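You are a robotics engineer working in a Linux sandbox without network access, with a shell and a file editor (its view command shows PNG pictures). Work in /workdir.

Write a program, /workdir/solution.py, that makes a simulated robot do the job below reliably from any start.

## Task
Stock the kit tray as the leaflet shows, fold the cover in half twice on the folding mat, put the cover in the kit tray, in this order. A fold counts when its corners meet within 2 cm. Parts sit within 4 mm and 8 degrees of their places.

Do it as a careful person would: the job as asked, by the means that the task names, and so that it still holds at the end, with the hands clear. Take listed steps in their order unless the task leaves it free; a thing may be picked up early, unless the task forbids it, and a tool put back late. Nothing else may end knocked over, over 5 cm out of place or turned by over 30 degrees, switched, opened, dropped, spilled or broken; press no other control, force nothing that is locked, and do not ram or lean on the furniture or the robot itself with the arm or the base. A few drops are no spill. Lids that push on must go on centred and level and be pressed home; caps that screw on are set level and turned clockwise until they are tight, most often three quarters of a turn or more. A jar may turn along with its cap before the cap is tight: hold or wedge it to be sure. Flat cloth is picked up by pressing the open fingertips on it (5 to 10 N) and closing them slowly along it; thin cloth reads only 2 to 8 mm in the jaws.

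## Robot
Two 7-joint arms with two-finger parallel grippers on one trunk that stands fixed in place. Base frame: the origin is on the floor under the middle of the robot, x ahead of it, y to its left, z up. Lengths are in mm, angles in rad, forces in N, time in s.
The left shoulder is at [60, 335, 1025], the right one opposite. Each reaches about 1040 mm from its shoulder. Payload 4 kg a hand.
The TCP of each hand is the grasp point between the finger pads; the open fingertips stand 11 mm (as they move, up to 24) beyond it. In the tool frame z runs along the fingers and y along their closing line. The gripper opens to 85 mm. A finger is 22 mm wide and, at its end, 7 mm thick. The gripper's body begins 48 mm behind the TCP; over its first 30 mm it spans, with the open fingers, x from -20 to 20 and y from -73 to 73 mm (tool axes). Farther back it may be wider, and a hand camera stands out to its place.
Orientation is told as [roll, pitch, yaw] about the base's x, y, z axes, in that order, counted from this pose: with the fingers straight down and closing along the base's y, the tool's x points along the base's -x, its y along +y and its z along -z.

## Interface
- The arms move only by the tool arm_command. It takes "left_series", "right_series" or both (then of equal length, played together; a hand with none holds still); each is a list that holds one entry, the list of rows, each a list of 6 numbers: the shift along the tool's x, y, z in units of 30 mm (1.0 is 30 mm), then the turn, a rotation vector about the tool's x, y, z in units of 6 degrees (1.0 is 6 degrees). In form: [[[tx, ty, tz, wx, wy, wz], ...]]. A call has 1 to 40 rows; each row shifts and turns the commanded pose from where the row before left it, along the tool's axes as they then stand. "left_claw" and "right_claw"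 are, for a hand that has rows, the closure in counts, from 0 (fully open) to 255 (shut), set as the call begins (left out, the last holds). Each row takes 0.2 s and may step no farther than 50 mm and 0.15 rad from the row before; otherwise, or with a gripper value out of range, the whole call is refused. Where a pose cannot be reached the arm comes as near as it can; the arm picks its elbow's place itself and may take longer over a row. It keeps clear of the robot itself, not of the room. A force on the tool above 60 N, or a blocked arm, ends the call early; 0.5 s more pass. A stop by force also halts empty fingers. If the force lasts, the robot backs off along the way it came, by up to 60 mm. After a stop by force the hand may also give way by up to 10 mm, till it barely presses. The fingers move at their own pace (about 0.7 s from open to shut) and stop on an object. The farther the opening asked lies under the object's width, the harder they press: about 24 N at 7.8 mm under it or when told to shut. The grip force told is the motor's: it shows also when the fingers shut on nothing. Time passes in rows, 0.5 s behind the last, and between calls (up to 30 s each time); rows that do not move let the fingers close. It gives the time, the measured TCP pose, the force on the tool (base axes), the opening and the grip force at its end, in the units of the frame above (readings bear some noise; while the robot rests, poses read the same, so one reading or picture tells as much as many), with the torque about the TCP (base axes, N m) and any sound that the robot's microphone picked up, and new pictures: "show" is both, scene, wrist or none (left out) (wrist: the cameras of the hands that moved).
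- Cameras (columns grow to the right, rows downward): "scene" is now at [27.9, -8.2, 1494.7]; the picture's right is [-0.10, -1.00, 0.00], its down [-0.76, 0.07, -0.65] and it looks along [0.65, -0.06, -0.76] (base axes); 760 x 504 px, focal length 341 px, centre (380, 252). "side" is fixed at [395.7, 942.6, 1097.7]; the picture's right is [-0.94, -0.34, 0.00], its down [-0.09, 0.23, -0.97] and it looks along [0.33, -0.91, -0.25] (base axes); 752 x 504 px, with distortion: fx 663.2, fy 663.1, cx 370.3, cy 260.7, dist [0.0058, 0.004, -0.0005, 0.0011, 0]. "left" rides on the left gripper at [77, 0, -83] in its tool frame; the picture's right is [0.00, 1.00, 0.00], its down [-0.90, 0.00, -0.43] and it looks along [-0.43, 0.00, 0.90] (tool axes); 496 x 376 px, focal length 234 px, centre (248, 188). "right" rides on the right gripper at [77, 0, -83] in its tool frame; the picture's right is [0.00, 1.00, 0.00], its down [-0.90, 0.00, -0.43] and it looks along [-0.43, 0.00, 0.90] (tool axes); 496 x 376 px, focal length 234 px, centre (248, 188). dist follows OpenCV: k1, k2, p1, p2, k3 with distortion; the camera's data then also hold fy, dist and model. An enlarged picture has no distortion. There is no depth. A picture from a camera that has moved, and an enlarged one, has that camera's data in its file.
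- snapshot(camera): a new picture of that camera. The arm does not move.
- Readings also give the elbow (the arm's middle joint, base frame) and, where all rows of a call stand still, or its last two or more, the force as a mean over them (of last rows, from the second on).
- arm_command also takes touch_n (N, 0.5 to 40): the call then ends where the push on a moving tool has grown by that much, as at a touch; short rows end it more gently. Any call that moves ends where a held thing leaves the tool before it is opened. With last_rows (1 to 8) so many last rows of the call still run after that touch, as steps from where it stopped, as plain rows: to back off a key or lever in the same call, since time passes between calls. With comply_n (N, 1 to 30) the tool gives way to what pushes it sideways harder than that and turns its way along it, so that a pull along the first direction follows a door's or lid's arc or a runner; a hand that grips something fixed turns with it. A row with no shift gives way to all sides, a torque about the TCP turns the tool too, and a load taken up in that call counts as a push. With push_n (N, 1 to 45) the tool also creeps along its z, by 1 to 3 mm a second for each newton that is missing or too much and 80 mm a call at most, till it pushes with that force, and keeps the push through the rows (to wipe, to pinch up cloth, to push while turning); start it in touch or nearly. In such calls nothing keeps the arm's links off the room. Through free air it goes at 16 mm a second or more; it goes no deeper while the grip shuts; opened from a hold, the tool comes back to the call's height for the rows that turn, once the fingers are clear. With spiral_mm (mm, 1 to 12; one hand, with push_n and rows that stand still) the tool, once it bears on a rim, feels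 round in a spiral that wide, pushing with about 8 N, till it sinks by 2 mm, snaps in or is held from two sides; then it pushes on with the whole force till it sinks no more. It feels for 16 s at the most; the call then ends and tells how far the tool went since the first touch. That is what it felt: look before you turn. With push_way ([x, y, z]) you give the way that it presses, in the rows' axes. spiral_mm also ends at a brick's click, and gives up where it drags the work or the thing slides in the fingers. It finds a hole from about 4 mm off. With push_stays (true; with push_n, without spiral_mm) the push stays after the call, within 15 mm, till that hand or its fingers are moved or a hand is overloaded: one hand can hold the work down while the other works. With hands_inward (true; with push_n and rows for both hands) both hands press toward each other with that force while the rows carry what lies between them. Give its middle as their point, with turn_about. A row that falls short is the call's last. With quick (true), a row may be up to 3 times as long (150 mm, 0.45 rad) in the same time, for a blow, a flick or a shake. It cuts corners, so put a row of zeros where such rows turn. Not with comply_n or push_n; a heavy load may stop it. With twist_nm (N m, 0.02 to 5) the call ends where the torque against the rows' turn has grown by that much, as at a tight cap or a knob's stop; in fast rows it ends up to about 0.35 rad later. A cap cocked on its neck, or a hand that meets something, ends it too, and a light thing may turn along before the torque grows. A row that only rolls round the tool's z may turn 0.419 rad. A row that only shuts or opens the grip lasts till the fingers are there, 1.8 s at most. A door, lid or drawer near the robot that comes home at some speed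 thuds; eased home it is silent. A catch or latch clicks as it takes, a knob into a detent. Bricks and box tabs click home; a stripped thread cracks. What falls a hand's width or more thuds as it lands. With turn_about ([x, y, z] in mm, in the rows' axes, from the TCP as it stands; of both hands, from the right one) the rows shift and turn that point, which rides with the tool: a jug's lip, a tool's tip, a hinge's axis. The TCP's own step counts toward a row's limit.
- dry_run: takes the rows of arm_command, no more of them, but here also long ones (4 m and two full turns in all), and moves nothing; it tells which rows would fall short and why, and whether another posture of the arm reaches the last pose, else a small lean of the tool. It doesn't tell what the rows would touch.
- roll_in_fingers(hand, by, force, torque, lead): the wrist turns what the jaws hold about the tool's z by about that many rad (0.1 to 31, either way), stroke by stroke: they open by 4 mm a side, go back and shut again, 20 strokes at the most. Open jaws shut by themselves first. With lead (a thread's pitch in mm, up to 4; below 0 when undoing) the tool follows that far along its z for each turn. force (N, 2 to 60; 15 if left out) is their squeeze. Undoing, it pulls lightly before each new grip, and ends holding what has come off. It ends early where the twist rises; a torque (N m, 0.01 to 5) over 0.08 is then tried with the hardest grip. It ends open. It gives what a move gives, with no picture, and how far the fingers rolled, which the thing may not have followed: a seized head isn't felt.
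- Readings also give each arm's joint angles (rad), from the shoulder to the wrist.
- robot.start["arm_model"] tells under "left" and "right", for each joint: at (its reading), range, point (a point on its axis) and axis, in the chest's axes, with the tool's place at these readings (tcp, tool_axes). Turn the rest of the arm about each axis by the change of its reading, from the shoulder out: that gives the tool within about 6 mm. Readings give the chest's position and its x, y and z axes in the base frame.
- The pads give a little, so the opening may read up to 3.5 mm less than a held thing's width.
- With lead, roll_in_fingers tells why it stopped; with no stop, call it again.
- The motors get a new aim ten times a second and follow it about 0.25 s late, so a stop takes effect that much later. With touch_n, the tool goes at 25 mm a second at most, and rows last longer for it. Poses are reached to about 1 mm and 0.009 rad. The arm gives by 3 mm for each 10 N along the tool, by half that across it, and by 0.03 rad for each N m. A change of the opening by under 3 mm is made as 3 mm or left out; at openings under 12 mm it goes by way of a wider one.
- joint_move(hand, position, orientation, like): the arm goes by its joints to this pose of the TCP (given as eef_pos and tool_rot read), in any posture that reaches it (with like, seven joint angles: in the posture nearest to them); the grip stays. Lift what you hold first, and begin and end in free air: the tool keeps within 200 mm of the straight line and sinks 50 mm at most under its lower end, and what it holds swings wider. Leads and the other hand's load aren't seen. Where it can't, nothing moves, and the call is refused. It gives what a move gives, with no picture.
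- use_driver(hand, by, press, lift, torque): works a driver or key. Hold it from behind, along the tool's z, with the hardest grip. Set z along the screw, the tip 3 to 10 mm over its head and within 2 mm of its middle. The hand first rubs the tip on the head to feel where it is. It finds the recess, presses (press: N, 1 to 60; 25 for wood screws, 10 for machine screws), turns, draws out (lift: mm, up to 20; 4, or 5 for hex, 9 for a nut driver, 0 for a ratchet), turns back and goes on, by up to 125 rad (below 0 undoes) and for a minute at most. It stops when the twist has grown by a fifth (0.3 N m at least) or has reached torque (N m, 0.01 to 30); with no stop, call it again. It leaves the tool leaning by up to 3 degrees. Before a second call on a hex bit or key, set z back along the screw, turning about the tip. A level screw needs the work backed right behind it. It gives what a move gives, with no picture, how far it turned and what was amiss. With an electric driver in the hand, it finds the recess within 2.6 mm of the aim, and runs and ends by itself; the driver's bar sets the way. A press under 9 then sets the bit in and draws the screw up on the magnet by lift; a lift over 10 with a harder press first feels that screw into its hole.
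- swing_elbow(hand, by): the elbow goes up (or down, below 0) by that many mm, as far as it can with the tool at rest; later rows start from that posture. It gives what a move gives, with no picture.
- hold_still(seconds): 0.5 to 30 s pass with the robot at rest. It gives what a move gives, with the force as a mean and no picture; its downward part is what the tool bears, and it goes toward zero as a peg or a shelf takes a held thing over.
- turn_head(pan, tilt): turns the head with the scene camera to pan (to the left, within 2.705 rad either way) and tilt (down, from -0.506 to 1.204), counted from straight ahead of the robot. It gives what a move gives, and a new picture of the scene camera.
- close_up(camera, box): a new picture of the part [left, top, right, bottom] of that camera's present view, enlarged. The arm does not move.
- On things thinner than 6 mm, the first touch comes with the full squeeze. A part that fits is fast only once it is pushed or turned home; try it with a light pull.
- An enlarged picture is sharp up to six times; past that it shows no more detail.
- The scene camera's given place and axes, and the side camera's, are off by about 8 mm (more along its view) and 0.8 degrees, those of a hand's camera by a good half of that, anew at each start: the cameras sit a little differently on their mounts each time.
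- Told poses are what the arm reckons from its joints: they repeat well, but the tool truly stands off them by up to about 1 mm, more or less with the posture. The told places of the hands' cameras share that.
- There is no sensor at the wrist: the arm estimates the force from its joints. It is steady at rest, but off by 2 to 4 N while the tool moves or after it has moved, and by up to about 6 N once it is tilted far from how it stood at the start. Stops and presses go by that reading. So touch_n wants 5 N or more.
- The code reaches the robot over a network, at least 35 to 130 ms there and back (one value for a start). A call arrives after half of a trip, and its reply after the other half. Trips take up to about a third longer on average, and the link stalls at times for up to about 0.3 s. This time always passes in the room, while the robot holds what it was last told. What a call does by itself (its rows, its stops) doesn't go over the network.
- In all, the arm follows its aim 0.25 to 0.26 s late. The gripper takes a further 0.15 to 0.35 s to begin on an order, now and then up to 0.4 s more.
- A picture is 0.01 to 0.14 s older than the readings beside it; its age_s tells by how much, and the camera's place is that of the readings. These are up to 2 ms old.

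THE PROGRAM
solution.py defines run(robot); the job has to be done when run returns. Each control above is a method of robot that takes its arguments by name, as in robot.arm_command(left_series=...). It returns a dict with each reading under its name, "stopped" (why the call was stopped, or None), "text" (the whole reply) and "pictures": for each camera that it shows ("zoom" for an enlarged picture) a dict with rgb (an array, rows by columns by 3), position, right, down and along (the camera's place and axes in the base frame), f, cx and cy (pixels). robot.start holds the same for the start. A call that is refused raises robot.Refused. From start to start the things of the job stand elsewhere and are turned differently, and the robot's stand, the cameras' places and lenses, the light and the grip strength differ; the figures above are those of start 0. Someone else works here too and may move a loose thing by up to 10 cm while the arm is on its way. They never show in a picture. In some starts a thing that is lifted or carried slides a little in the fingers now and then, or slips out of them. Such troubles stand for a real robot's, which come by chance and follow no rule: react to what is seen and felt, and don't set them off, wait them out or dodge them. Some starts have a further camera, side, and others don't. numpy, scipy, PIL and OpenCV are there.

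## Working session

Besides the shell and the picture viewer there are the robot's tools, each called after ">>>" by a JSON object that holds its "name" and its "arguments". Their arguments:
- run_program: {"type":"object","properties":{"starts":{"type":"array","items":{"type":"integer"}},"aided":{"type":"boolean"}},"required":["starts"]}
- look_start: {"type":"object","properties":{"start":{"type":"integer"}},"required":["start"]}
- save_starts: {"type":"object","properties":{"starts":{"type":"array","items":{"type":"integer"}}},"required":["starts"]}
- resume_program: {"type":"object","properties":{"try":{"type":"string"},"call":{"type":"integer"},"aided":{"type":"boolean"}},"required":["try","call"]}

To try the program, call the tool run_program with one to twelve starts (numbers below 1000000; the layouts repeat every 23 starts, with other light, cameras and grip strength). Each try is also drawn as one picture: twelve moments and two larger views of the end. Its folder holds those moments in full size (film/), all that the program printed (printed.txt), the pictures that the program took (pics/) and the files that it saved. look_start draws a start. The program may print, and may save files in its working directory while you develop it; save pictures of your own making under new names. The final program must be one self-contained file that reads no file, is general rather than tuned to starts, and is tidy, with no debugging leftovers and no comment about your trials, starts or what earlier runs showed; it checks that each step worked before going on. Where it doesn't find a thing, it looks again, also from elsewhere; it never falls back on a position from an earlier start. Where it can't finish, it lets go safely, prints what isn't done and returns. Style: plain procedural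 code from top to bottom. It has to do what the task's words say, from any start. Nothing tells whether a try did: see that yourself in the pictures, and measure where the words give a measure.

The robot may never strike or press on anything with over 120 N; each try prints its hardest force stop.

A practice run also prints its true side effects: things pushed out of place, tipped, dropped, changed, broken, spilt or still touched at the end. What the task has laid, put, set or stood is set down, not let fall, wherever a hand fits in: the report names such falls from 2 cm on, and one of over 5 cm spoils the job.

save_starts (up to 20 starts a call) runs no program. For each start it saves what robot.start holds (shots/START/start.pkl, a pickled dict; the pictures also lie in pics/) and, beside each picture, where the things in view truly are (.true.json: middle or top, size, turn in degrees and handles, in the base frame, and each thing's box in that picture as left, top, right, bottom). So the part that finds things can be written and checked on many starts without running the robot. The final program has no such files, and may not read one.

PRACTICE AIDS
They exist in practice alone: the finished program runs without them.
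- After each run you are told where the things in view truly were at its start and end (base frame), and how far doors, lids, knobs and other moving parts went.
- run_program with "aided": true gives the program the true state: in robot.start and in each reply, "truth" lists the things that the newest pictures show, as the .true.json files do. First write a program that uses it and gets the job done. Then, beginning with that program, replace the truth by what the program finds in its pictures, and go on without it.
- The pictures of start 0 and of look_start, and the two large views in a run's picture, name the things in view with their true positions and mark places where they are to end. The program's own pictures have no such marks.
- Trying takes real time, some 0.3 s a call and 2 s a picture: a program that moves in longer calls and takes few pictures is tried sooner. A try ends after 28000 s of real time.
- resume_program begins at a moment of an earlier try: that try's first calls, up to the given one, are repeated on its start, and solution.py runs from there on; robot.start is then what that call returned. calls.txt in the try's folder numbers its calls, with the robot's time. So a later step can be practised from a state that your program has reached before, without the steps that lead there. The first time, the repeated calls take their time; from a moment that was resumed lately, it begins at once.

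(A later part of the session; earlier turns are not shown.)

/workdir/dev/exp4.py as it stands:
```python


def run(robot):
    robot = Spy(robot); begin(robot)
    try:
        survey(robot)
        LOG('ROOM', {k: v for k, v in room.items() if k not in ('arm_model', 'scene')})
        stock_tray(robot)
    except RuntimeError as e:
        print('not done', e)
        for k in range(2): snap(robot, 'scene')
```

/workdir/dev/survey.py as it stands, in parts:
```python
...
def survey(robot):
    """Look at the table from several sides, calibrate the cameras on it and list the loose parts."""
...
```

>>> {"name": "run_program", "arguments": {"starts": [0,3,6,7,9,15,17,21], "aided": true}}

```text
start 0: the program ran to its end; ended at 171 s after 143 calls; force stops 0; side effects: none; picture: runs/009_start0/film.png
truly, at the start (base frame, mm): thread spool middle [547.0, -353.0, 773.0], turned 141.0 degrees; webbing coil middle [675.0, -124.0, 752.0], turned -157.0 degrees; piping reel middle [575.0, -138.0, 752.0], turned -118.0 degrees; webbing coil middle [545.0, -474.0, 752.0], turned -28.0 degrees; piping reel middle [551.0, -230.0, 752.0], turned 92.0 degrees; tack box middle [592.0, -597.0, 762.0], turned 103.0 degrees; cover middle [692.0, 199.0, 764.0], its own corners [[776.0, 234.0, 743.0], [728.0, 108.0, 743.0], [747.0, 175.0, 790.0], [626.0, 341.0, 748.0]], 23% lying open; kit tray top [818.0, -348.0, 744.0], turned -90.0 degrees; kit tray middle [778.0, -348.0, 765.0], turned -90.0 degrees
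truly, at the end (base frame, mm): thread spool middle [659.0, -241.0, 777.0], turned 144.0 degrees; webbing coil middle [660.0, -311.0, 781.0], turned -154.0 degrees; piping reel middle [659.0, -383.0, 756.0], turned -123.0 degrees; webbing coil middle [661.0, -311.0, 756.0], turned -33.0 degrees; piping reel middle [660.0, -384.0, 781.0], turned 89.0 degrees; tack box middle [663.0, -456.0, 766.0], turned 90.0 degrees; cover middle [692.0, 199.0, 764.0], its own corners [[776.0, 234.0, 743.0], [728.0, 108.0, 743.0], [747.0, 175.0, 790.0], [626.0, 341.0, 748.0]], 23% lying open; folding mat top [718.0, 192.0, 742.0], turned -90.0 degrees; kit tray top [818.0, -348.0, 744.0], turned -90.0 degrees; kit tray middle [778.0, -348.0, 765.0], turned -90.0 degrees; leaflet middle [1062.0, -350.0, 873.0], turned -92.0 degrees

start 3: the program ran to its end; ended at 167 s after 148 calls; force stops 0; side effects: none; picture: runs/009_start3/film.png
truly, at the start (base frame, mm): thread spool middle [541.0, -358.0, 773.0], turned -116.0 degrees; webbing coil middle [523.0, -107.0, 752.0], turned -27.0 degrees; piping reel middle [715.0, -144.0, 752.0], turned 146.0 degrees; webbing coil middle [568.0, -454.0, 752.0], turned -96.0 degrees; piping reel middle [541.0, -241.0, 752.0], turned -134.0 degrees; tack box middle [635.0, -614.0, 762.0], turned 100.0 degrees; cover middle [712.0, 245.0, 764.0], its own corners [[803.0, 256.0, 743.0], [725.0, 140.0, 743.0], [714.0, 213.0, 799.0], [670.0, 354.0, 743.0]], 24% lying open; folding mat top [718.0, 192.0, 742.0], turned -90.0 degrees; kit tray top [818.0, -348.0, 744.0], turned -90.0 degrees
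truly, at the end (base frame, mm): thread spool middle [660.0, -239.0, 777.0], turned -113.0 degrees; webbing coil middle [660.0, -310.0, 781.0], turned -23.0 degrees; piping reel middle [659.0, -383.0, 781.0], turned 150.0 degrees; webbing coil middle [662.0, -312.0, 756.0], turned -102.0 degrees; piping reel middle [660.0, -384.0, 756.0], turned -140.0 degrees; tack box middle [635.0, -614.0, 762.0], turned 100.0 degrees; cover middle [712.0, 245.0, 764.0], its own corners [[803.0, 256.0, 743.0], [725.0, 140.0, 743.0], [714.0, 213.0, 799.0], [670.0, 354.0, 743.0]], 24% lying open; kit tray top [818.0, -348.0, 744.0], turned -90.0 degrees; kit tray middle [778.0, -348.0, 765.0], turned -90.0 degrees; leaflet middle [1068.0, -365.0, 873.0], turned -89.0 degrees
not done the box could not be put into the tray

start 6: the program ran to its end; ended at 261 s after 214 calls; force stops 0; side effects: none; picture: runs/009_start6/film.png
truly, at the start (base frame, mm): thread spool middle [571.0, -280.0, 773.0], turned 165.0 degrees; webbing coil middle [546.0, -72.0, 754.0], turned 170.0 degrees; piping reel middle [564.0, -202.0, 752.0], turned 96.0 degrees; webbing coil middle [565.0, -393.0, 752.0], turned -99.0 degrees; piping reel middle [719.0, -145.0, 752.0], turned 79.0 degrees; tack box middle [615.0, -622.0, 762.0], turned 85.0 degrees; cover middle [666.0, 175.0, 764.0], its own corners [[763.0, 180.0, 743.0], [676.0, 77.0, 743.0], [688.0, 103.0, 776.0], [675.0, 334.0, 743.0]], 24% lying open; folding mat top [718.0, 192.0, 742.0], turned -90.0 degrees; kit tray top [818.0, -348.0, 744.0], turned -90.0 degrees; kit tray middle [778.0, -348.0, 765.0], turned -90.0 degrees
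truly, at the end (base frame, mm): thread spool middle [672.0, -227.0, 777.0], turned 156.0 degrees; webbing coil middle [670.0, -298.0, 781.0], turned 174.0 degrees; piping reel middle [665.0, -370.0, 756.0], turned 103.0 degrees; webbing coil middle [669.0, -299.0, 756.0], turned -93.0 degrees; piping reel middle [665.0, -371.0, 781.0], turned 84.0 degrees; tack box middle [666.0, -443.0, 766.0], turned 87.0 degrees; cover middle [666.0, 175.0, 764.0], its own corners [[763.0, 180.0, 743.0], [676.0, 77.0, 743.0], [688.0, 103.0, 776.0], [675.0, 334.0, 743.0]], 24% lying open; folding mat top [718.0, 192.0, 742.0], turned -90.0 degrees; kit tray top [826.0, -343.0, 744.0], turned -93.0 degrees; kit tray middle [786.0, -341.0, 765.0], turned -93.0 degrees; leaflet middle [1062.0, -384.0, 873.0], turned -88.0 degrees

start 7: the program ran to its end; ended at 149 s after 123 calls; force stops 0; side effects: none; picture: runs/009_start7/film.png
truly, at the start (base frame, mm): thread spool middle [624.0, -535.0, 773.0], turned 140.0 degrees; webbing coil middle [547.0, -82.0, 752.0], turned 168.0 degrees; piping reel middle [730.0, -52.0, 752.0], turned 36.0 degrees; webbing coil middle [549.0, -569.0, 752.0], turned 12.0 degrees; piping reel middle [559.0, -190.0, 752.0], turned 18.0 degrees; tack box middle [526.0, -433.0, 762.0], turned -82.0 degrees; cover middle [698.0, 254.0, 765.0], its own corners [[785.0, 289.0, 743.0], [751.0, 159.0, 743.0], [726.0, 219.0, 788.0], [634.0, 323.0, 743.0]], 21% lying open; kit tray top [818.0, -298.0, 744.0], turned -90.0 degrees
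truly, at the end (base frame, mm): thread spool middle [660.0, -189.0, 777.0], turned 144.0 degrees; webbing coil middle [660.0, -261.0, 756.0], turned 163.0 degrees; piping reel middle [660.0, -334.0, 781.0], turned 39.0 degrees; webbing coil middle [659.0, -262.0, 781.0], turned -15.0 degrees; piping reel middle [660.0, -333.0, 756.0], turned 12.0 degrees; tack box middle [662.0, -405.0, 766.0], turned -91.0 degrees; cover middle [698.0, 254.0, 765.0], its own corners [[785.0, 289.0, 743.0], [751.0, 159.0, 743.0], [726.0, 219.0, 788.0], [634.0, 323.0, 743.0]], 21% lying open; kit tray top [818.0, -298.0, 744.0], turned -90.0 degrees; kit tray middle [778.0, -298.0, 765.0], turned -90.0 degrees; leaflet middle [1071.0, -329.0, 873.0], turned -90.0 degrees

start 9: the program ran to its end; ended at 144 s after 123 calls; force stops 0; side effects: none; picture: runs/009_start9/film.png
truly, at the start (base frame, mm): thread spool middle [617.0, -517.0, 773.0], turned -146.0 degrees; webbing coil middle [641.0, -26.0, 752.0], turned 90.0 degrees; piping reel middle [550.0, -13.0, 752.0], turned -76.0 degrees; webbing coil middle [538.0, -298.0, 752.0], turned 94.0 degrees; piping reel middle [573.0, -184.0, 752.0], turned -177.0 degrees; tack box middle [629.0, -442.0, 762.0], turned -70.0 degrees; cover middle [704.0, 271.0, 765.0], its own corners [[793.0, 312.0, 743.0], [772.0, 178.0, 743.0], [733.0, 254.0, 792.0], [623.0, 354.0, 743.0]], 23% lying open; folding mat top [718.0, 292.0, 742.0], turned -90.0 degrees; kit tray top [818.0, -248.0, 744.0], turned -90.0 degrees; kit tray middle [778.0, -248.0, 765.0], turned -90.0 degrees
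truly, at the end (base frame, mm): thread spool middle [660.0, -140.0, 777.0], turned -158.0 degrees; webbing coil middle [660.0, -212.0, 781.0], turned 92.0 degrees; piping reel middle [660.0, -283.0, 781.0], turned -65.0 degrees; webbing coil middle [659.0, -211.0, 756.0], turned 88.0 degrees; piping reel middle [660.0, -284.0, 756.0], turned -168.0 degrees; tack box middle [661.0, -356.0, 766.0], turned -90.0 degrees; cover middle [704.0, 271.0, 765.0], its own corners [[793.0, 312.0, 743.0], [772.0, 178.0, 743.0], [733.0, 254.0, 792.0], [623.0, 354.0, 743.0]], 23% lying open; folding mat top [718.0, 292.0, 742.0], turned -90.0 degrees; kit tray top [818.0, -248.0, 744.0], turned -90.0 degrees; kit tray middle [778.0, -248.0, 765.0], turned -90.0 degrees; leaflet middle [1066.0, -254.0, 873.0], turned -93.0 degrees

start 15: the program ran to its end; ended at 183 s after 163 calls; force stops 0; side effects: none; picture: runs/009_start15/film.png
truly, at the start (base frame, mm): thread spool middle [631.0, -74.0, 774.0], turned -135.0 degrees; webbing coil middle [722.0, -142.0, 752.0], turned -86.0 degrees; piping reel middle [604.0, -149.0, 752.0], turned 27.0 degrees; webbing coil middle [561.0, -342.0, 752.0], turned -74.0 degrees; piping reel middle [541.0, -239.0, 752.0], turned -107.0 degrees; tack box middle [729.0, -593.0, 762.0], turned -108.0 degrees; cover middle [669.0, 286.0, 762.0], its own corners [[758.0, 315.0, 743.0], [707.0, 194.0, 743.0], [666.0, 253.0, 802.0], [597.0, 391.0, 743.0]], 27% lying open; folding mat top [718.0, 192.0, 742.0], turned -90.0 degrees; kit tray top [818.0, -348.0, 744.0], turned -90.0 degrees
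truly, at the end (base frame, mm): thread spool middle [661.0, -241.0, 777.0], turned -132.0 degrees; webbing coil middle [660.0, -311.0, 781.0], turned -83.0 degrees; piping reel middle [660.0, -385.0, 781.0], turned 30.0 degrees; webbing coil middle [660.0, -313.0, 756.0], turned -79.0 degrees; piping reel middle [660.0, -383.0, 756.0], turned -113.0 degrees; tack box middle [729.0, -593.0, 762.0], turned -108.0 degrees; cover middle [669.0, 286.0, 762.0], its own corners [[758.0, 315.0, 743.0], [707.0, 194.0, 743.0], [666.0, 253.0, 802.0], [597.0, 391.0, 743.0]], 27% lying open; folding mat top [718.0, 192.0, 742.0], turned -90.0 degrees; kit tray top [818.0, -348.0, 744.0], turned -90.0 degrees; kit tray middle [778.0, -348.0, 765.0], turned -90.0 degrees; leaflet middle [1057.0, -333.0, 873.0], turned -89.0 degrees
not done the box could not be put into the tray

start 17: the program ran to its end; ended at 187 s after 164 calls; force stops 0; side effects: none; picture: runs/009_start17/film.png
truly, at the start (base frame, mm): thread spool middle [703.0, -97.0, 773.0], turned 102.0 degrees; webbing coil middle [552.0, -57.0, 752.0], turned -15.0 degrees; piping reel middle [491.0, -150.0, 752.0], turned 32.0 degrees; webbing coil middle [617.0, -513.0, 752.0], turned -151.0 degrees; piping reel middle [561.0, -282.0, 752.0], turned -142.0 degrees; tack box middle [557.0, -380.0, 762.0], turned 46.0 degrees; cover middle [657.0, 202.0, 765.0], its own corners [[742.0, 239.0, 743.0], [683.0, 116.0, 743.0], [686.0, 157.0, 806.0], [566.0, 273.0, 743.0]], 22% lying open; folding mat top [718.0, 242.0, 742.0], turned -90.0 degrees; kit tray top [818.0, -298.0, 744.0], turned -90.0 degrees; kit tray middle [778.0, -298.0, 765.0], turned -90.0 degrees
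truly, at the end (base frame, mm): thread spool middle [661.0, -191.0, 777.0], turned 105.0 degrees; webbing coil middle [661.0, -261.0, 756.0], turned -21.0 degrees; piping reel middle [660.0, -334.0, 781.0], turned 40.0 degrees; webbing coil middle [661.0, -261.0, 781.0], turned -148.0 degrees; piping reel middle [661.0, -333.0, 756.0], turned -147.0 degrees; tack box middle [557.0, -380.0, 762.0], turned 46.0 degrees; cover middle [657.0, 202.0, 765.0], its own corners [[742.0, 239.0, 743.0], [683.0, 116.0, 743.0], [686.0, 157.0, 806.0], [566.0, 273.0, 743.0]], 22% lying open; folding mat top [718.0, 242.0, 742.0], turned -90.0 degrees; kit tray top [818.0, -298.0, 744.0], turned -90.0 degrees; kit tray middle [778.0, -298.0, 765.0], turned -90.0 degrees; leaflet middle [1053.0, -286.0, 873.0], turned -89.0 degrees
not done the box could not be put into the tray

start 21: the program ran to its end; ended at 179 s after 155 calls; force stops 0; side effects: none; picture: runs/009_start21/film.png
truly, at the start (base frame, mm): thread spool middle [607.0, -534.0, 773.0], turned -93.0 degrees; webbing coil middle [640.0, -23.0, 752.0], turned 90.0 degrees; piping reel middle [565.0, -142.0, 752.0], turned -94.0 degrees; webbing coil middle [557.0, -305.0, 752.0], turned 178.0 degrees; piping reel middle [534.0, -221.0, 752.0], turned -144.0 degrees; tack box middle [603.0, -450.0, 762.0], turned 177.0 degrees; cover middle [674.0, 373.0, 763.0], its own corners [[758.0, 374.0, 743.0], [680.0, 270.0, 743.0], [698.0, 325.0, 791.0], [619.0, 486.0, 743.0]], 22% lying open; folding mat top [718.0, 292.0, 742.0], turned -90.0 degrees; kit tray top [818.0, -248.0, 744.0], turned -90.0 degrees
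truly, at the end (base frame, mm): thread spool middle [660.0, -141.0, 777.0], turned -120.0 degrees; webbing coil middle [660.0, -212.0, 781.0], turned 92.0 degrees; piping reel middle [661.0, -284.0, 781.0], turned -91.0 degrees; webbing coil middle [661.0, -213.0, 756.0], turned 173.0 degrees; piping reel middle [660.0, -284.0, 756.0], turned -148.0 degrees; tack box middle [661.0, -356.0, 766.0], turned 90.0 degrees; cover middle [674.0, 373.0, 763.0], its own corners [[758.0, 374.0, 743.0], [680.0, 270.0, 743.0], [698.0, 325.0, 791.0], [619.0, 486.0, 743.0]], 22% lying open; folding mat top [718.0, 292.0, 742.0], turned -90.0 degrees; kit tray top [818.0, -248.0, 744.0], turned -90.0 degrees; kit tray middle [778.0, -248.0, 765.0], turned -90.0 degrees; leaflet middle [1054.0, -235.0, 873.0], turned -91.0 degrees
```

```bash
cd /workdir
for s in 0 3 6 7 9 15 17 21; do echo "-- $s"; dev/lg.sh 009_start$s | grep -E '^(== .* [1-9]$|spot None|hold none|tray.*None| ! [^s]| ! stopped.*left the)' | cut -c1-100 | tr '\n' ';'; echo; done; for s in 0 3 6 7 9 15 17 21; do dev/lg.sh 009_start$s | grep -E '^hold.*scale' | awk 'NR%2==0' | sed -E 's/.*scale ([0-9.]+) squeeze ([0-9.]+).*/\1,\2/' | tr '\n' ' '; dev/lg.sh 009_start$s | grep '^rim' | sed -E 's/rim ([0-9]+) (-?[0-9]+\.[0-9]).*/\1:\2/' | tr '\n' ' '; echo; done
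```

```text
-- 0
== box -108.0 0.0 1;== box -108.0 0.0 2; ! right hand out of reach,approached as far as the arm can: row 1;
-- 3
== box -108.0 0.0 1;== box -108.0 0.0 2;== box -108.0 0.0 3;
-- 6
spot None;== spool 108.0 0.0 1;hold none;== spool 108.0 0.0 2; ! stopped in row 5 (right hand): the held thing left the tool; the commanded pose is now the measur;== reel -36.0 25.0 1; ! right hand out of reach,approached as far as the arm can: row 1; ! right hand out of reach,approached as far as the arm can: row 1;== box -108.0 0.0 1;
-- 7
 ! right hand out of reach,approached as far as the arm can: row 1;
-- 9
 ! right hand out of reach,approached as far as the arm can: row 1;
-- 15
spot None;== spool 108.0 0.0 1; ! the right tool went since the first touch: [-1.0,-2.5,-45.9];== box -108.0 0.0 1;== box -108.0 0.0 2;== box -108.0 0.0 3;
-- 17
spot None;== reel -36.0 25.0 1;== box -108.0 0.0 1;== box -108.0 0.0 2;== box -108.0 0.0 3;
-- 21
== spool 108.0 0.0 1;== box -108.0 0.0 1;== box -108.0 0.0 2; ! right hand out of reach,approached as far as the arm can: row 1; ! right hand out of reach,approached as far as the arm can: row 1;
0.972,0.971 1.000,1.001 1.006,1.001 1.002,1.004 0.995,0.999 14:0.3 42:-0.1 49:-0.1 50:-0.4 44:-0.2 47:0.1 
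1.008,1.006 0.998,1.003 0.996,0.994 1.009,1.009 0.999,0.999 20:0.7 47:0.6 47:-0.2 49:-0.1 50:-0.1 
1.000,1.000 1.000,1.000 1.000,1.000 1.000,1.000 1.000,1.000 0.999,0.995 18:1.3 49:-0.2 57:-0.1 55:-0.3 52:-0.3 50:-0.2 
1.003,1.002 0.999,1.000 0.998,0.999 0.973,0.980 1.004,1.003 17:0.7 45:0.0 46:-0.1 48:0.1 49:-0.4 40:0.0 
0.993,0.994 1.001,1.000 0.991,0.992 0.995,0.996 1.003,1.004 22:0.8 42:-0.1 45:-0.6 48:-0.0 51:-0.4 42:-0.4 
0.998,1.005 0.998,0.992 0.996,0.997 1.003,1.006 1.005,1.002 17:1.2 45:-0.0 47:-0.1 51:0.0 50:-0.0 
1.003,0.999 0.997,1.002 0.996,0.996 0.989,0.994 0.997,0.998 16:-0.0 44:-0.2 45:-0.0 46:0.1 50:-0.2 
0.994,0.993 0.993,1.004 0.991,0.993 0.996,0.993 1.000,0.997 23:0.2 46:-0.1 43:-0.1 50:-0.3 40:-0.2 46:-0.2 
```

```bash
cd /workdir && ls dev runs | head -120 && wc -l dev/*.py
```

```text
dev:
BA007.pkl
E007.pkl
base0.py
base1.py
cam.py
data.py
dbg.py
exp2.py
exp3.py
exp4.py
exp_common.py
head.py
kin.py
lg.sh
mk.sh
motion.py
sheet.py
stock.py
survey.py
t_ba.py
t_cal.py
t_coarse.py
t_col.py
t_fing.py
t_peg.py
t_plan.py
t_red.py
t_tray.py
vision.py

runs:
003_start0
004_start0
005_start0
005_start5
005_start6
005_start8
006_start0
006_start5
006_start6
006_start9
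007_start0
007_start1
007_start11
007_start13
007_start14
007_start16
007_start18
007_start22
007_start6
007_start9
008_start0
008_start13
008_start21
008_start6
009_start0
009_start15
009_start17
009_start21
009_start3
009_start6
009_start7
009_start9
   41 dev/base0.py
   98 dev/base1.py
   15 dev/cam.py
   19 dev/data.py
   41 dev/dbg.py
   44 dev/exp2.py
   24 dev/exp3.py
   11 dev/exp4.py
   57 dev/exp_common.py
   32 dev/head.py
   19 dev/kin.py
  181 dev/motion.py
   18 dev/sheet.py
  278 dev/stock.py
   72 dev/survey.py
   24 dev/t_ba.py
   23 dev/t_cal.py
   19 dev/t_coarse.py
   18 dev/t_col.py
   17 dev/t_fing.py
   27 dev/t_peg.py
   20 dev/t_plan.py
   16 dev/t_red.py
   23 dev/t_tray.py
  319 dev/vision.py
 1456 total
```

```bash
cd /workdir && cat dev/head.py dev/motion.py dev/dbg.py dev/mk.sh dev/lg.sh dev/data.py
```

```text
"""Stock the kit tray, spread the cover, fold it twice and lay it in the tray.

Lengths are in mm, angles in rad. A hand pose is [x, y, z, yaw, lean_x, lean_y], where the lean
points the way in which the fingers tip out of the vertical. A frame on the table is [x, y, yaw].
"""
import cv2
import numpy as np
from scipy.optimize import least_squares
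from scipy.spatial.transform import Rotation

UP = np.array([0.0, 0.0, 1.0])
HAND_DOWN = np.diag([-1.0, 1.0, -1.0])
SHOULDER = {"left": np.array([60.0, 335.0, 1025.0]), "right": np.array([60.0, -335.0, 1025.0])}
UPPER_ARM, FOREARM, WRIST_TO_TCP = 421.0, 314.4, 309.5
WORKSPACE = (300, -950), (1350, 800)
CAMERAS = ("left", "right", "scene")

MAT_SIZE, MAT_TOP = np.array([420.0, 500.0]), 2.0
TRAY_SIZE, TRAY_RIM, TRAY_FLOOR = np.array([320.0, 290.0]), 27.2, 4.0
PEG_ROW, PEG_TOP, HOLE = -118.0, 49.5, 6.0
BOX_LENGTH = 70.0
# The tray's walls, ribs and pegs in its own frame: centre x and y, half sizes, height over the table.
TRAY_BLOCKS = np.array([(x, 0, 2, 145, TRAY_RIM) for x in (-158, -78, 158)] + [(0, y, 160, 2, TRAY_RIM) for y in (-143, 143)]
                       + [(PEG_ROW, y, 38, 1.5, 18) for y in (-126, -90)] + [(PEG_ROW, y, 4, 4, PEG_TOP) for y in (108, 36, -36)])
# Width across the jaws, height, and height of the fingertips over the part's foot when it is held.
PARTS = {"spool": (37.0, 66.0, 36.0), "coil": (50.0, 24.0, 9.0), "reel": (50.0, 25.0, 9.0), "box": (30.0, 45.0, 24.0)}
# The leaflet's steps: part, its place along the row of pegs, and its foot's height over the tray's floor.
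KIT = [("spool", 108.0, 0.0), ("coil", 36.0, 0.0), ("reel", -36.0, 0.0),
       ("coil", 36.0, 24.0), ("reel", -36.0, 25.0), ("box", -108.0, 0.0)]

now = {}
room = {}


def vec(*values):
    return np.array(values, float)


def norm(v):
    return float(np.linalg.norm(v))


def unit(v):
    return np.asarray(v, float) / max(norm(v), 1e-9)


def heading(angle):
    return vec(np.cos(angle), np.sin(angle))


def bearing(v):
    return float(np.arctan2(v[1], v[0]))


def wrap(angle, period=2 * np.pi):
    return (angle + period / 2) % period - period / 2


def turn(rotvec):
    return cv2.Rodrigues(np.array(rotvec, float))[0]


def axes(pose):
    return turn([pose[5], -pose[4], 0]) @ turn([0, 0, pose[3]]) @ HAND_DOWN


def home_yaw(hand):
    return np.pi if hand == "left" else -np.pi


def measured(hand):
    return (np.array(now[hand + "_eef_pos"], float),
            Rotation.from_euler("xyz", now[hand + "_tool_rot"]).as_matrix() @ HAND_DOWN)


def here(hand):
    place, frame = measured(hand)
    lean = unit(frame[:2, 2]) * np.arccos(np.clip(-frame[2, 2], -1, 1))
    upright = turn([-lean[1], lean[0], 0]) @ frame
    middle = home_yaw(hand) - np.sign(home_yaw(hand)) * now[hand + "_joint angles"][6]
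    return np.r_[place, middle + wrap(bearing(-upright[:, 0]) - middle), lean]


def opening(hand):
    return now[hand + "_gripper_width"]


def tip_length(width):
    return np.sqrt(57.7 ** 2 - (width / 2 - 5.2) ** 2) - 33.0


def counts(width):
    return int(np.clip(round(255 * (1 - width / 85.0)), 0, 255))


def yaw_for(hand, closing):
    return home_yaw(hand) + wrap(closing - np.pi / 2 - home_yaw(hand), np.pi)


def within_reach(hand, pose, stretch=722.0):
    wrist = pose[:3] - WRIST_TO_TCP * axes(pose)[:, 2] - SHOULDER[hand]
    span = norm(wrist)
    if not 300 < span < stretch:
        return False
    along = wrist / span
    at_wrist = np.arccos((span ** 2 + FOREARM ** 2 - UPPER_ARM ** 2) / (2 * span * FOREARM))
    forearm = np.cos(at_wrist) * along - np.sin(at_wrist) * unit(UP - along[2] * along)
    return forearm @ axes(pose)[:, 2] > np.cos(1.8)


def reaching(hand, place, yaw, way=None, least=0.0, most=1.4):
    outward = unit((place - SHOULDER[hand])[:2])
    way = outward if way is None else way * np.copysign(1, way @ outward)
    for lean in np.arange(least, most, 0.02):
        pose = np.r_[place, yaw, lean * way]
        if within_reach(hand, pose):
            return pose
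    return None


def arm_frames(hand, joints):
    model = room["arm_model"][hand]
    frame, shift, points, lines = np.eye(3), np.array(now["chest position"], float), [], []
    for point, axis, change in zip(np.array(model["point"]), model["axis"], joints - np.array(model["at"])):
        points.append(frame @ point + shift)
        lines.append(frame @ axis)
        step = turn(unit(axis) * change)
        shift, frame = shift + frame @ (point - step @ point), frame @ step
    return frame @ model["tcp"] + shift, frame @ np.transpose(model["tool_axes"]), np.array(points), np.array(lines)


def follow(hand, joints, pose):
    for _ in range(3):
        place, frame, points, lines = arm_frames(hand, joints)
        error = np.r_[(pose[:3] - place) / 1000, Rotation.from_matrix(axes(pose) @ frame.T).as_rotvec()]
        jacobian = np.r_[np.cross(lines, place - points).T / 1000, lines.T]
        joints = joints + jacobian.T @ np.linalg.solve(jacobian @ jacobian.T + 1e-4 * np.eye(6), error)
    return joints


def elbow_sag(hand, joints):
    points = arm_frames(hand, joints)[2]
    along = unit(points[5] - points[1])
    elbow = points[3] - points[1]
    elbow -= (elbow @ along) * along
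    return (unit(UP - along[2] * along) * norm(elbow) - elbow)[2], points[3]


def rows_before_elbow_strays(hand, path):
    joints = np.array(now[hand + "_joint angles"], float)
    for done, pose in enumerate(path):
        joints = follow(hand, joints, pose)
        sag, elbow = elbow_sag(hand, joints)
        if sag > 110 or (sag > 8 and elbow[1] < room["wall"] + 120):
            return done
    return len(path)


def note(reply):
    now.update(reply)
    return reply


def rows_along(hand, path):
    place, frame = measured(hand)
    rows = []
    for pose in path:
        spin = Rotation.from_matrix(frame.T @ axes(pose)).as_rotvec()
        rows.append(np.r_[frame.T @ (pose[:3] - place) / 30, np.degrees(spin) / 6].tolist())
        place, frame = pose[:3], axes(pose)
    return rows


def move(robot, goals, step=42.0, rest=0, grip=None, **options):
    goals = {hand: np.atleast_2d(poses) for hand, poses in goals.items()}
    paths = {hand: [here(hand)] for hand in goals}
    for leg in range(max(len(poses) for poses in goals.values())):
        changes = {hand: poses[min(leg, len(poses) - 1)] - paths[hand][-1] for hand, poses in goals.items()}
        count = 1 + int(max(max(norm(c[:3]) / step, (abs(c[3]) + norm(c[4:])) / 0.135) for c in changes.values()))
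        for hand, change in changes.items():
            paths[hand] += list(paths[hand][-1] + np.outer(np.arange(1, count + 1) / count, change))
    paths = {hand: path[1:] + [path[-1]] * rest for hand, path in paths.items()}
    options.update({hand + "_claw": counts(width) for hand, width in (grip or {}).items()})
    raised = False
    while True:
        clear = {hand: rows_before_elbow_strays(hand, path[:40]) for hand, path in paths.items()}
        left = len(next(iter(paths.values())))
        count = min(clear.values())
        if not raised and count < min(left, 40):
            for hand in paths:
                if clear[hand] < min(left, 40) and elbow_sag(hand, now[hand + "_joint angles"])[0] > 3:
                    note(robot.swing_elbow(hand=hand, by=300))
            raised = True
            continue
        count = max(count, 1)
        series = {hand + "_series": [rows_along(hand, path[:count])] for hand, path in paths.items()}
        if note(robot.arm_command(**series, **options))["stopped"]:
            return False
        if any(norm(here(hand)[:3] - path[count - 1][:3]) > 15 or abs(here(hand)[3] - path[count - 1][3]) > 0.15
               for hand, path in paths.items()):
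            return False
        if count == left:
            return True
        paths, raised = {hand: path[count:] for hand, path in paths.items()}, False


def stay(robot, hands, rows, grip=None, **options):
    options.update({hand + "_claw": counts(width) for hand, width in (grip or {}).items()})
    return note(robot.arm_command(**{hand + "_series": [[[0.0] * 6] * rows] for hand in hands}, **options))


def shifted(pose, x=0.0, y=0.0, z=0.0):
    return pose + vec(x, y, z, 0, 0, 0)


import time as _time, pickle as _pickle, json as _json
np.set_printoptions(precision=2, suppress=True, linewidth=220)
_D = {'n': 0, 'truth': {}}
def LOG(*a):
    with open('log.txt', 'a') as f: print(*a, file=f)
def cover():
    return _D['truth'].get('cover')
class Spy:
    def __init__(s, robot):
        s._r = robot; s.start = robot.start; s.Refused = robot.Refused
        for t in robot.start.get('truth') or []: _D['truth'][t['name']] = t
    def __getattr__(s, name):
        def call(**kw):
            _D['n'] += 1
            r = getattr(s._r, name)(**kw)
            hs = [h for h in ('left', 'right') if h + '_series' in kw or kw.get('hand') == h]
            o = {k: (round(v, 2) if isinstance(v, float) else v) for k, v in kw.items() if not k.endswith('_series') and k != 'push_way'}
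            n = [len(kw[k][0]) for k in kw if k.endswith('_series')][:1]
            (hs or name == 'close_up') and LOG('#%d' % _D['n'], r.get('t', ''), name[:5], *n, *['%s=%s' % a for a in o.items()], *['|%s %s r%s F%s w%s e%d' % (h[0], r[h + '_eef_pos'], np.round(r[h + '_tool_rot'], 2).tolist(), r[h + '_force'], r[h + '_gripper_width'], r[h + '_elbow'][1]) for h in hs if h + '_eef_pos' in r])
            if hs:
                for l in r['text'].split('\n'):
                    if not l.startswith(('t:', 'left_', 'right_', 'chest', 'head', 'left joints', 'right joints')): LOG('   !', l)
            for t in r.get('truth') or []: _D['truth'][t['name']] = t
            _D['all'] = r.get('truth')
            if room.get('held') and r.get('truth'):
                pl, fr = measured('right')
                for t in r['truth']:
                    if t['name'].endswith(room['held']['kind']) and norm(np.array(t['centre']) - pl) < 70: LOG('      inhand', fr.T @ (np.array(t['centre']) - pl), t['centre'], 'tilt', t.get('tilt'))
            c = cover()
            if c and c['own_corners'] != _D.get('lastc'):
                _D['lastc'] = c['own_corners']
                LOG('      cover', np.array(c['own_corners']).astype(int).tolist(), c['lies_open'], c['top_z'])
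            if r.get('pictures'):
                with open('calls.jsonl', 'a') as f:
                    print(_json.dumps({'n': _D['n'], 'cams': list(r['pictures']), 'truth': r.get('truth'), 'tag': _D.get('tag'), 'now': {k: v for k, v in {**now, **r}.items() if k.startswith(('left_', 'right_'))}}), file=f)
            return r
        return call
def TAG(*a):
    _D['tag'] = ' '.join(map(str, a)); LOG('==', *a)
#!/bin/bash
cd /workdir; cat "$@" > solution.py; python3 -m py_compile solution.py; date
#!/bin/bash
grep -v '   cover' /workdir/runs/$1/log.txt | sed -E 's/ arm_c//; s/right_claw/c/; s/, /,/g; s/-?0\.0,/0,/g; s/ e-?[0-9]+//; s/  +/ /g' | cut -c1-${W:-190}
import json,glob,sys,numpy as np
sys.path.insert(0,'/workdir/dev')
from cam import load
from sheet import sheet
np.set_printoptions(precision=2,suppress=True,linewidth=200)
def calls(run):
    """list of (call dict, {cam: picture})"""
    out=[]; files=sorted(glob.glob(run+'/pics/*.png')); nums=sorted({f.split('/')[-1][:3] for f in files})
    C=[json.loads(l) for l in open(run+'/calls.jsonl')]
    assert len(nums)==len(C)+1,(len(nums),len(C))
    C=[{'n':0,'tag':'start','truth':None}]+C
    class L(dict):
        def __getitem__(s,k): return load(dict.__getitem__(s,k))
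    return [(c,L({f.split('_')[-1][:-4]:f for f in files if f.split('/')[-1][:3]==n})) for c,n in zip(C,nums)]
def env(*files):
    g={}
    for f in files: exec(compile(open('/workdir/dev/'+f).read(),f,'exec'),g)
    return g
M={0:192,1:142,6:192,9:292,11:192,14:192,22:242,2:192,3:192,4:192,5:192,7:242,8:242,10:292,12:242,13:192,15:192,16:92,17:242,18:192,19:192,20:292,21:292}
```

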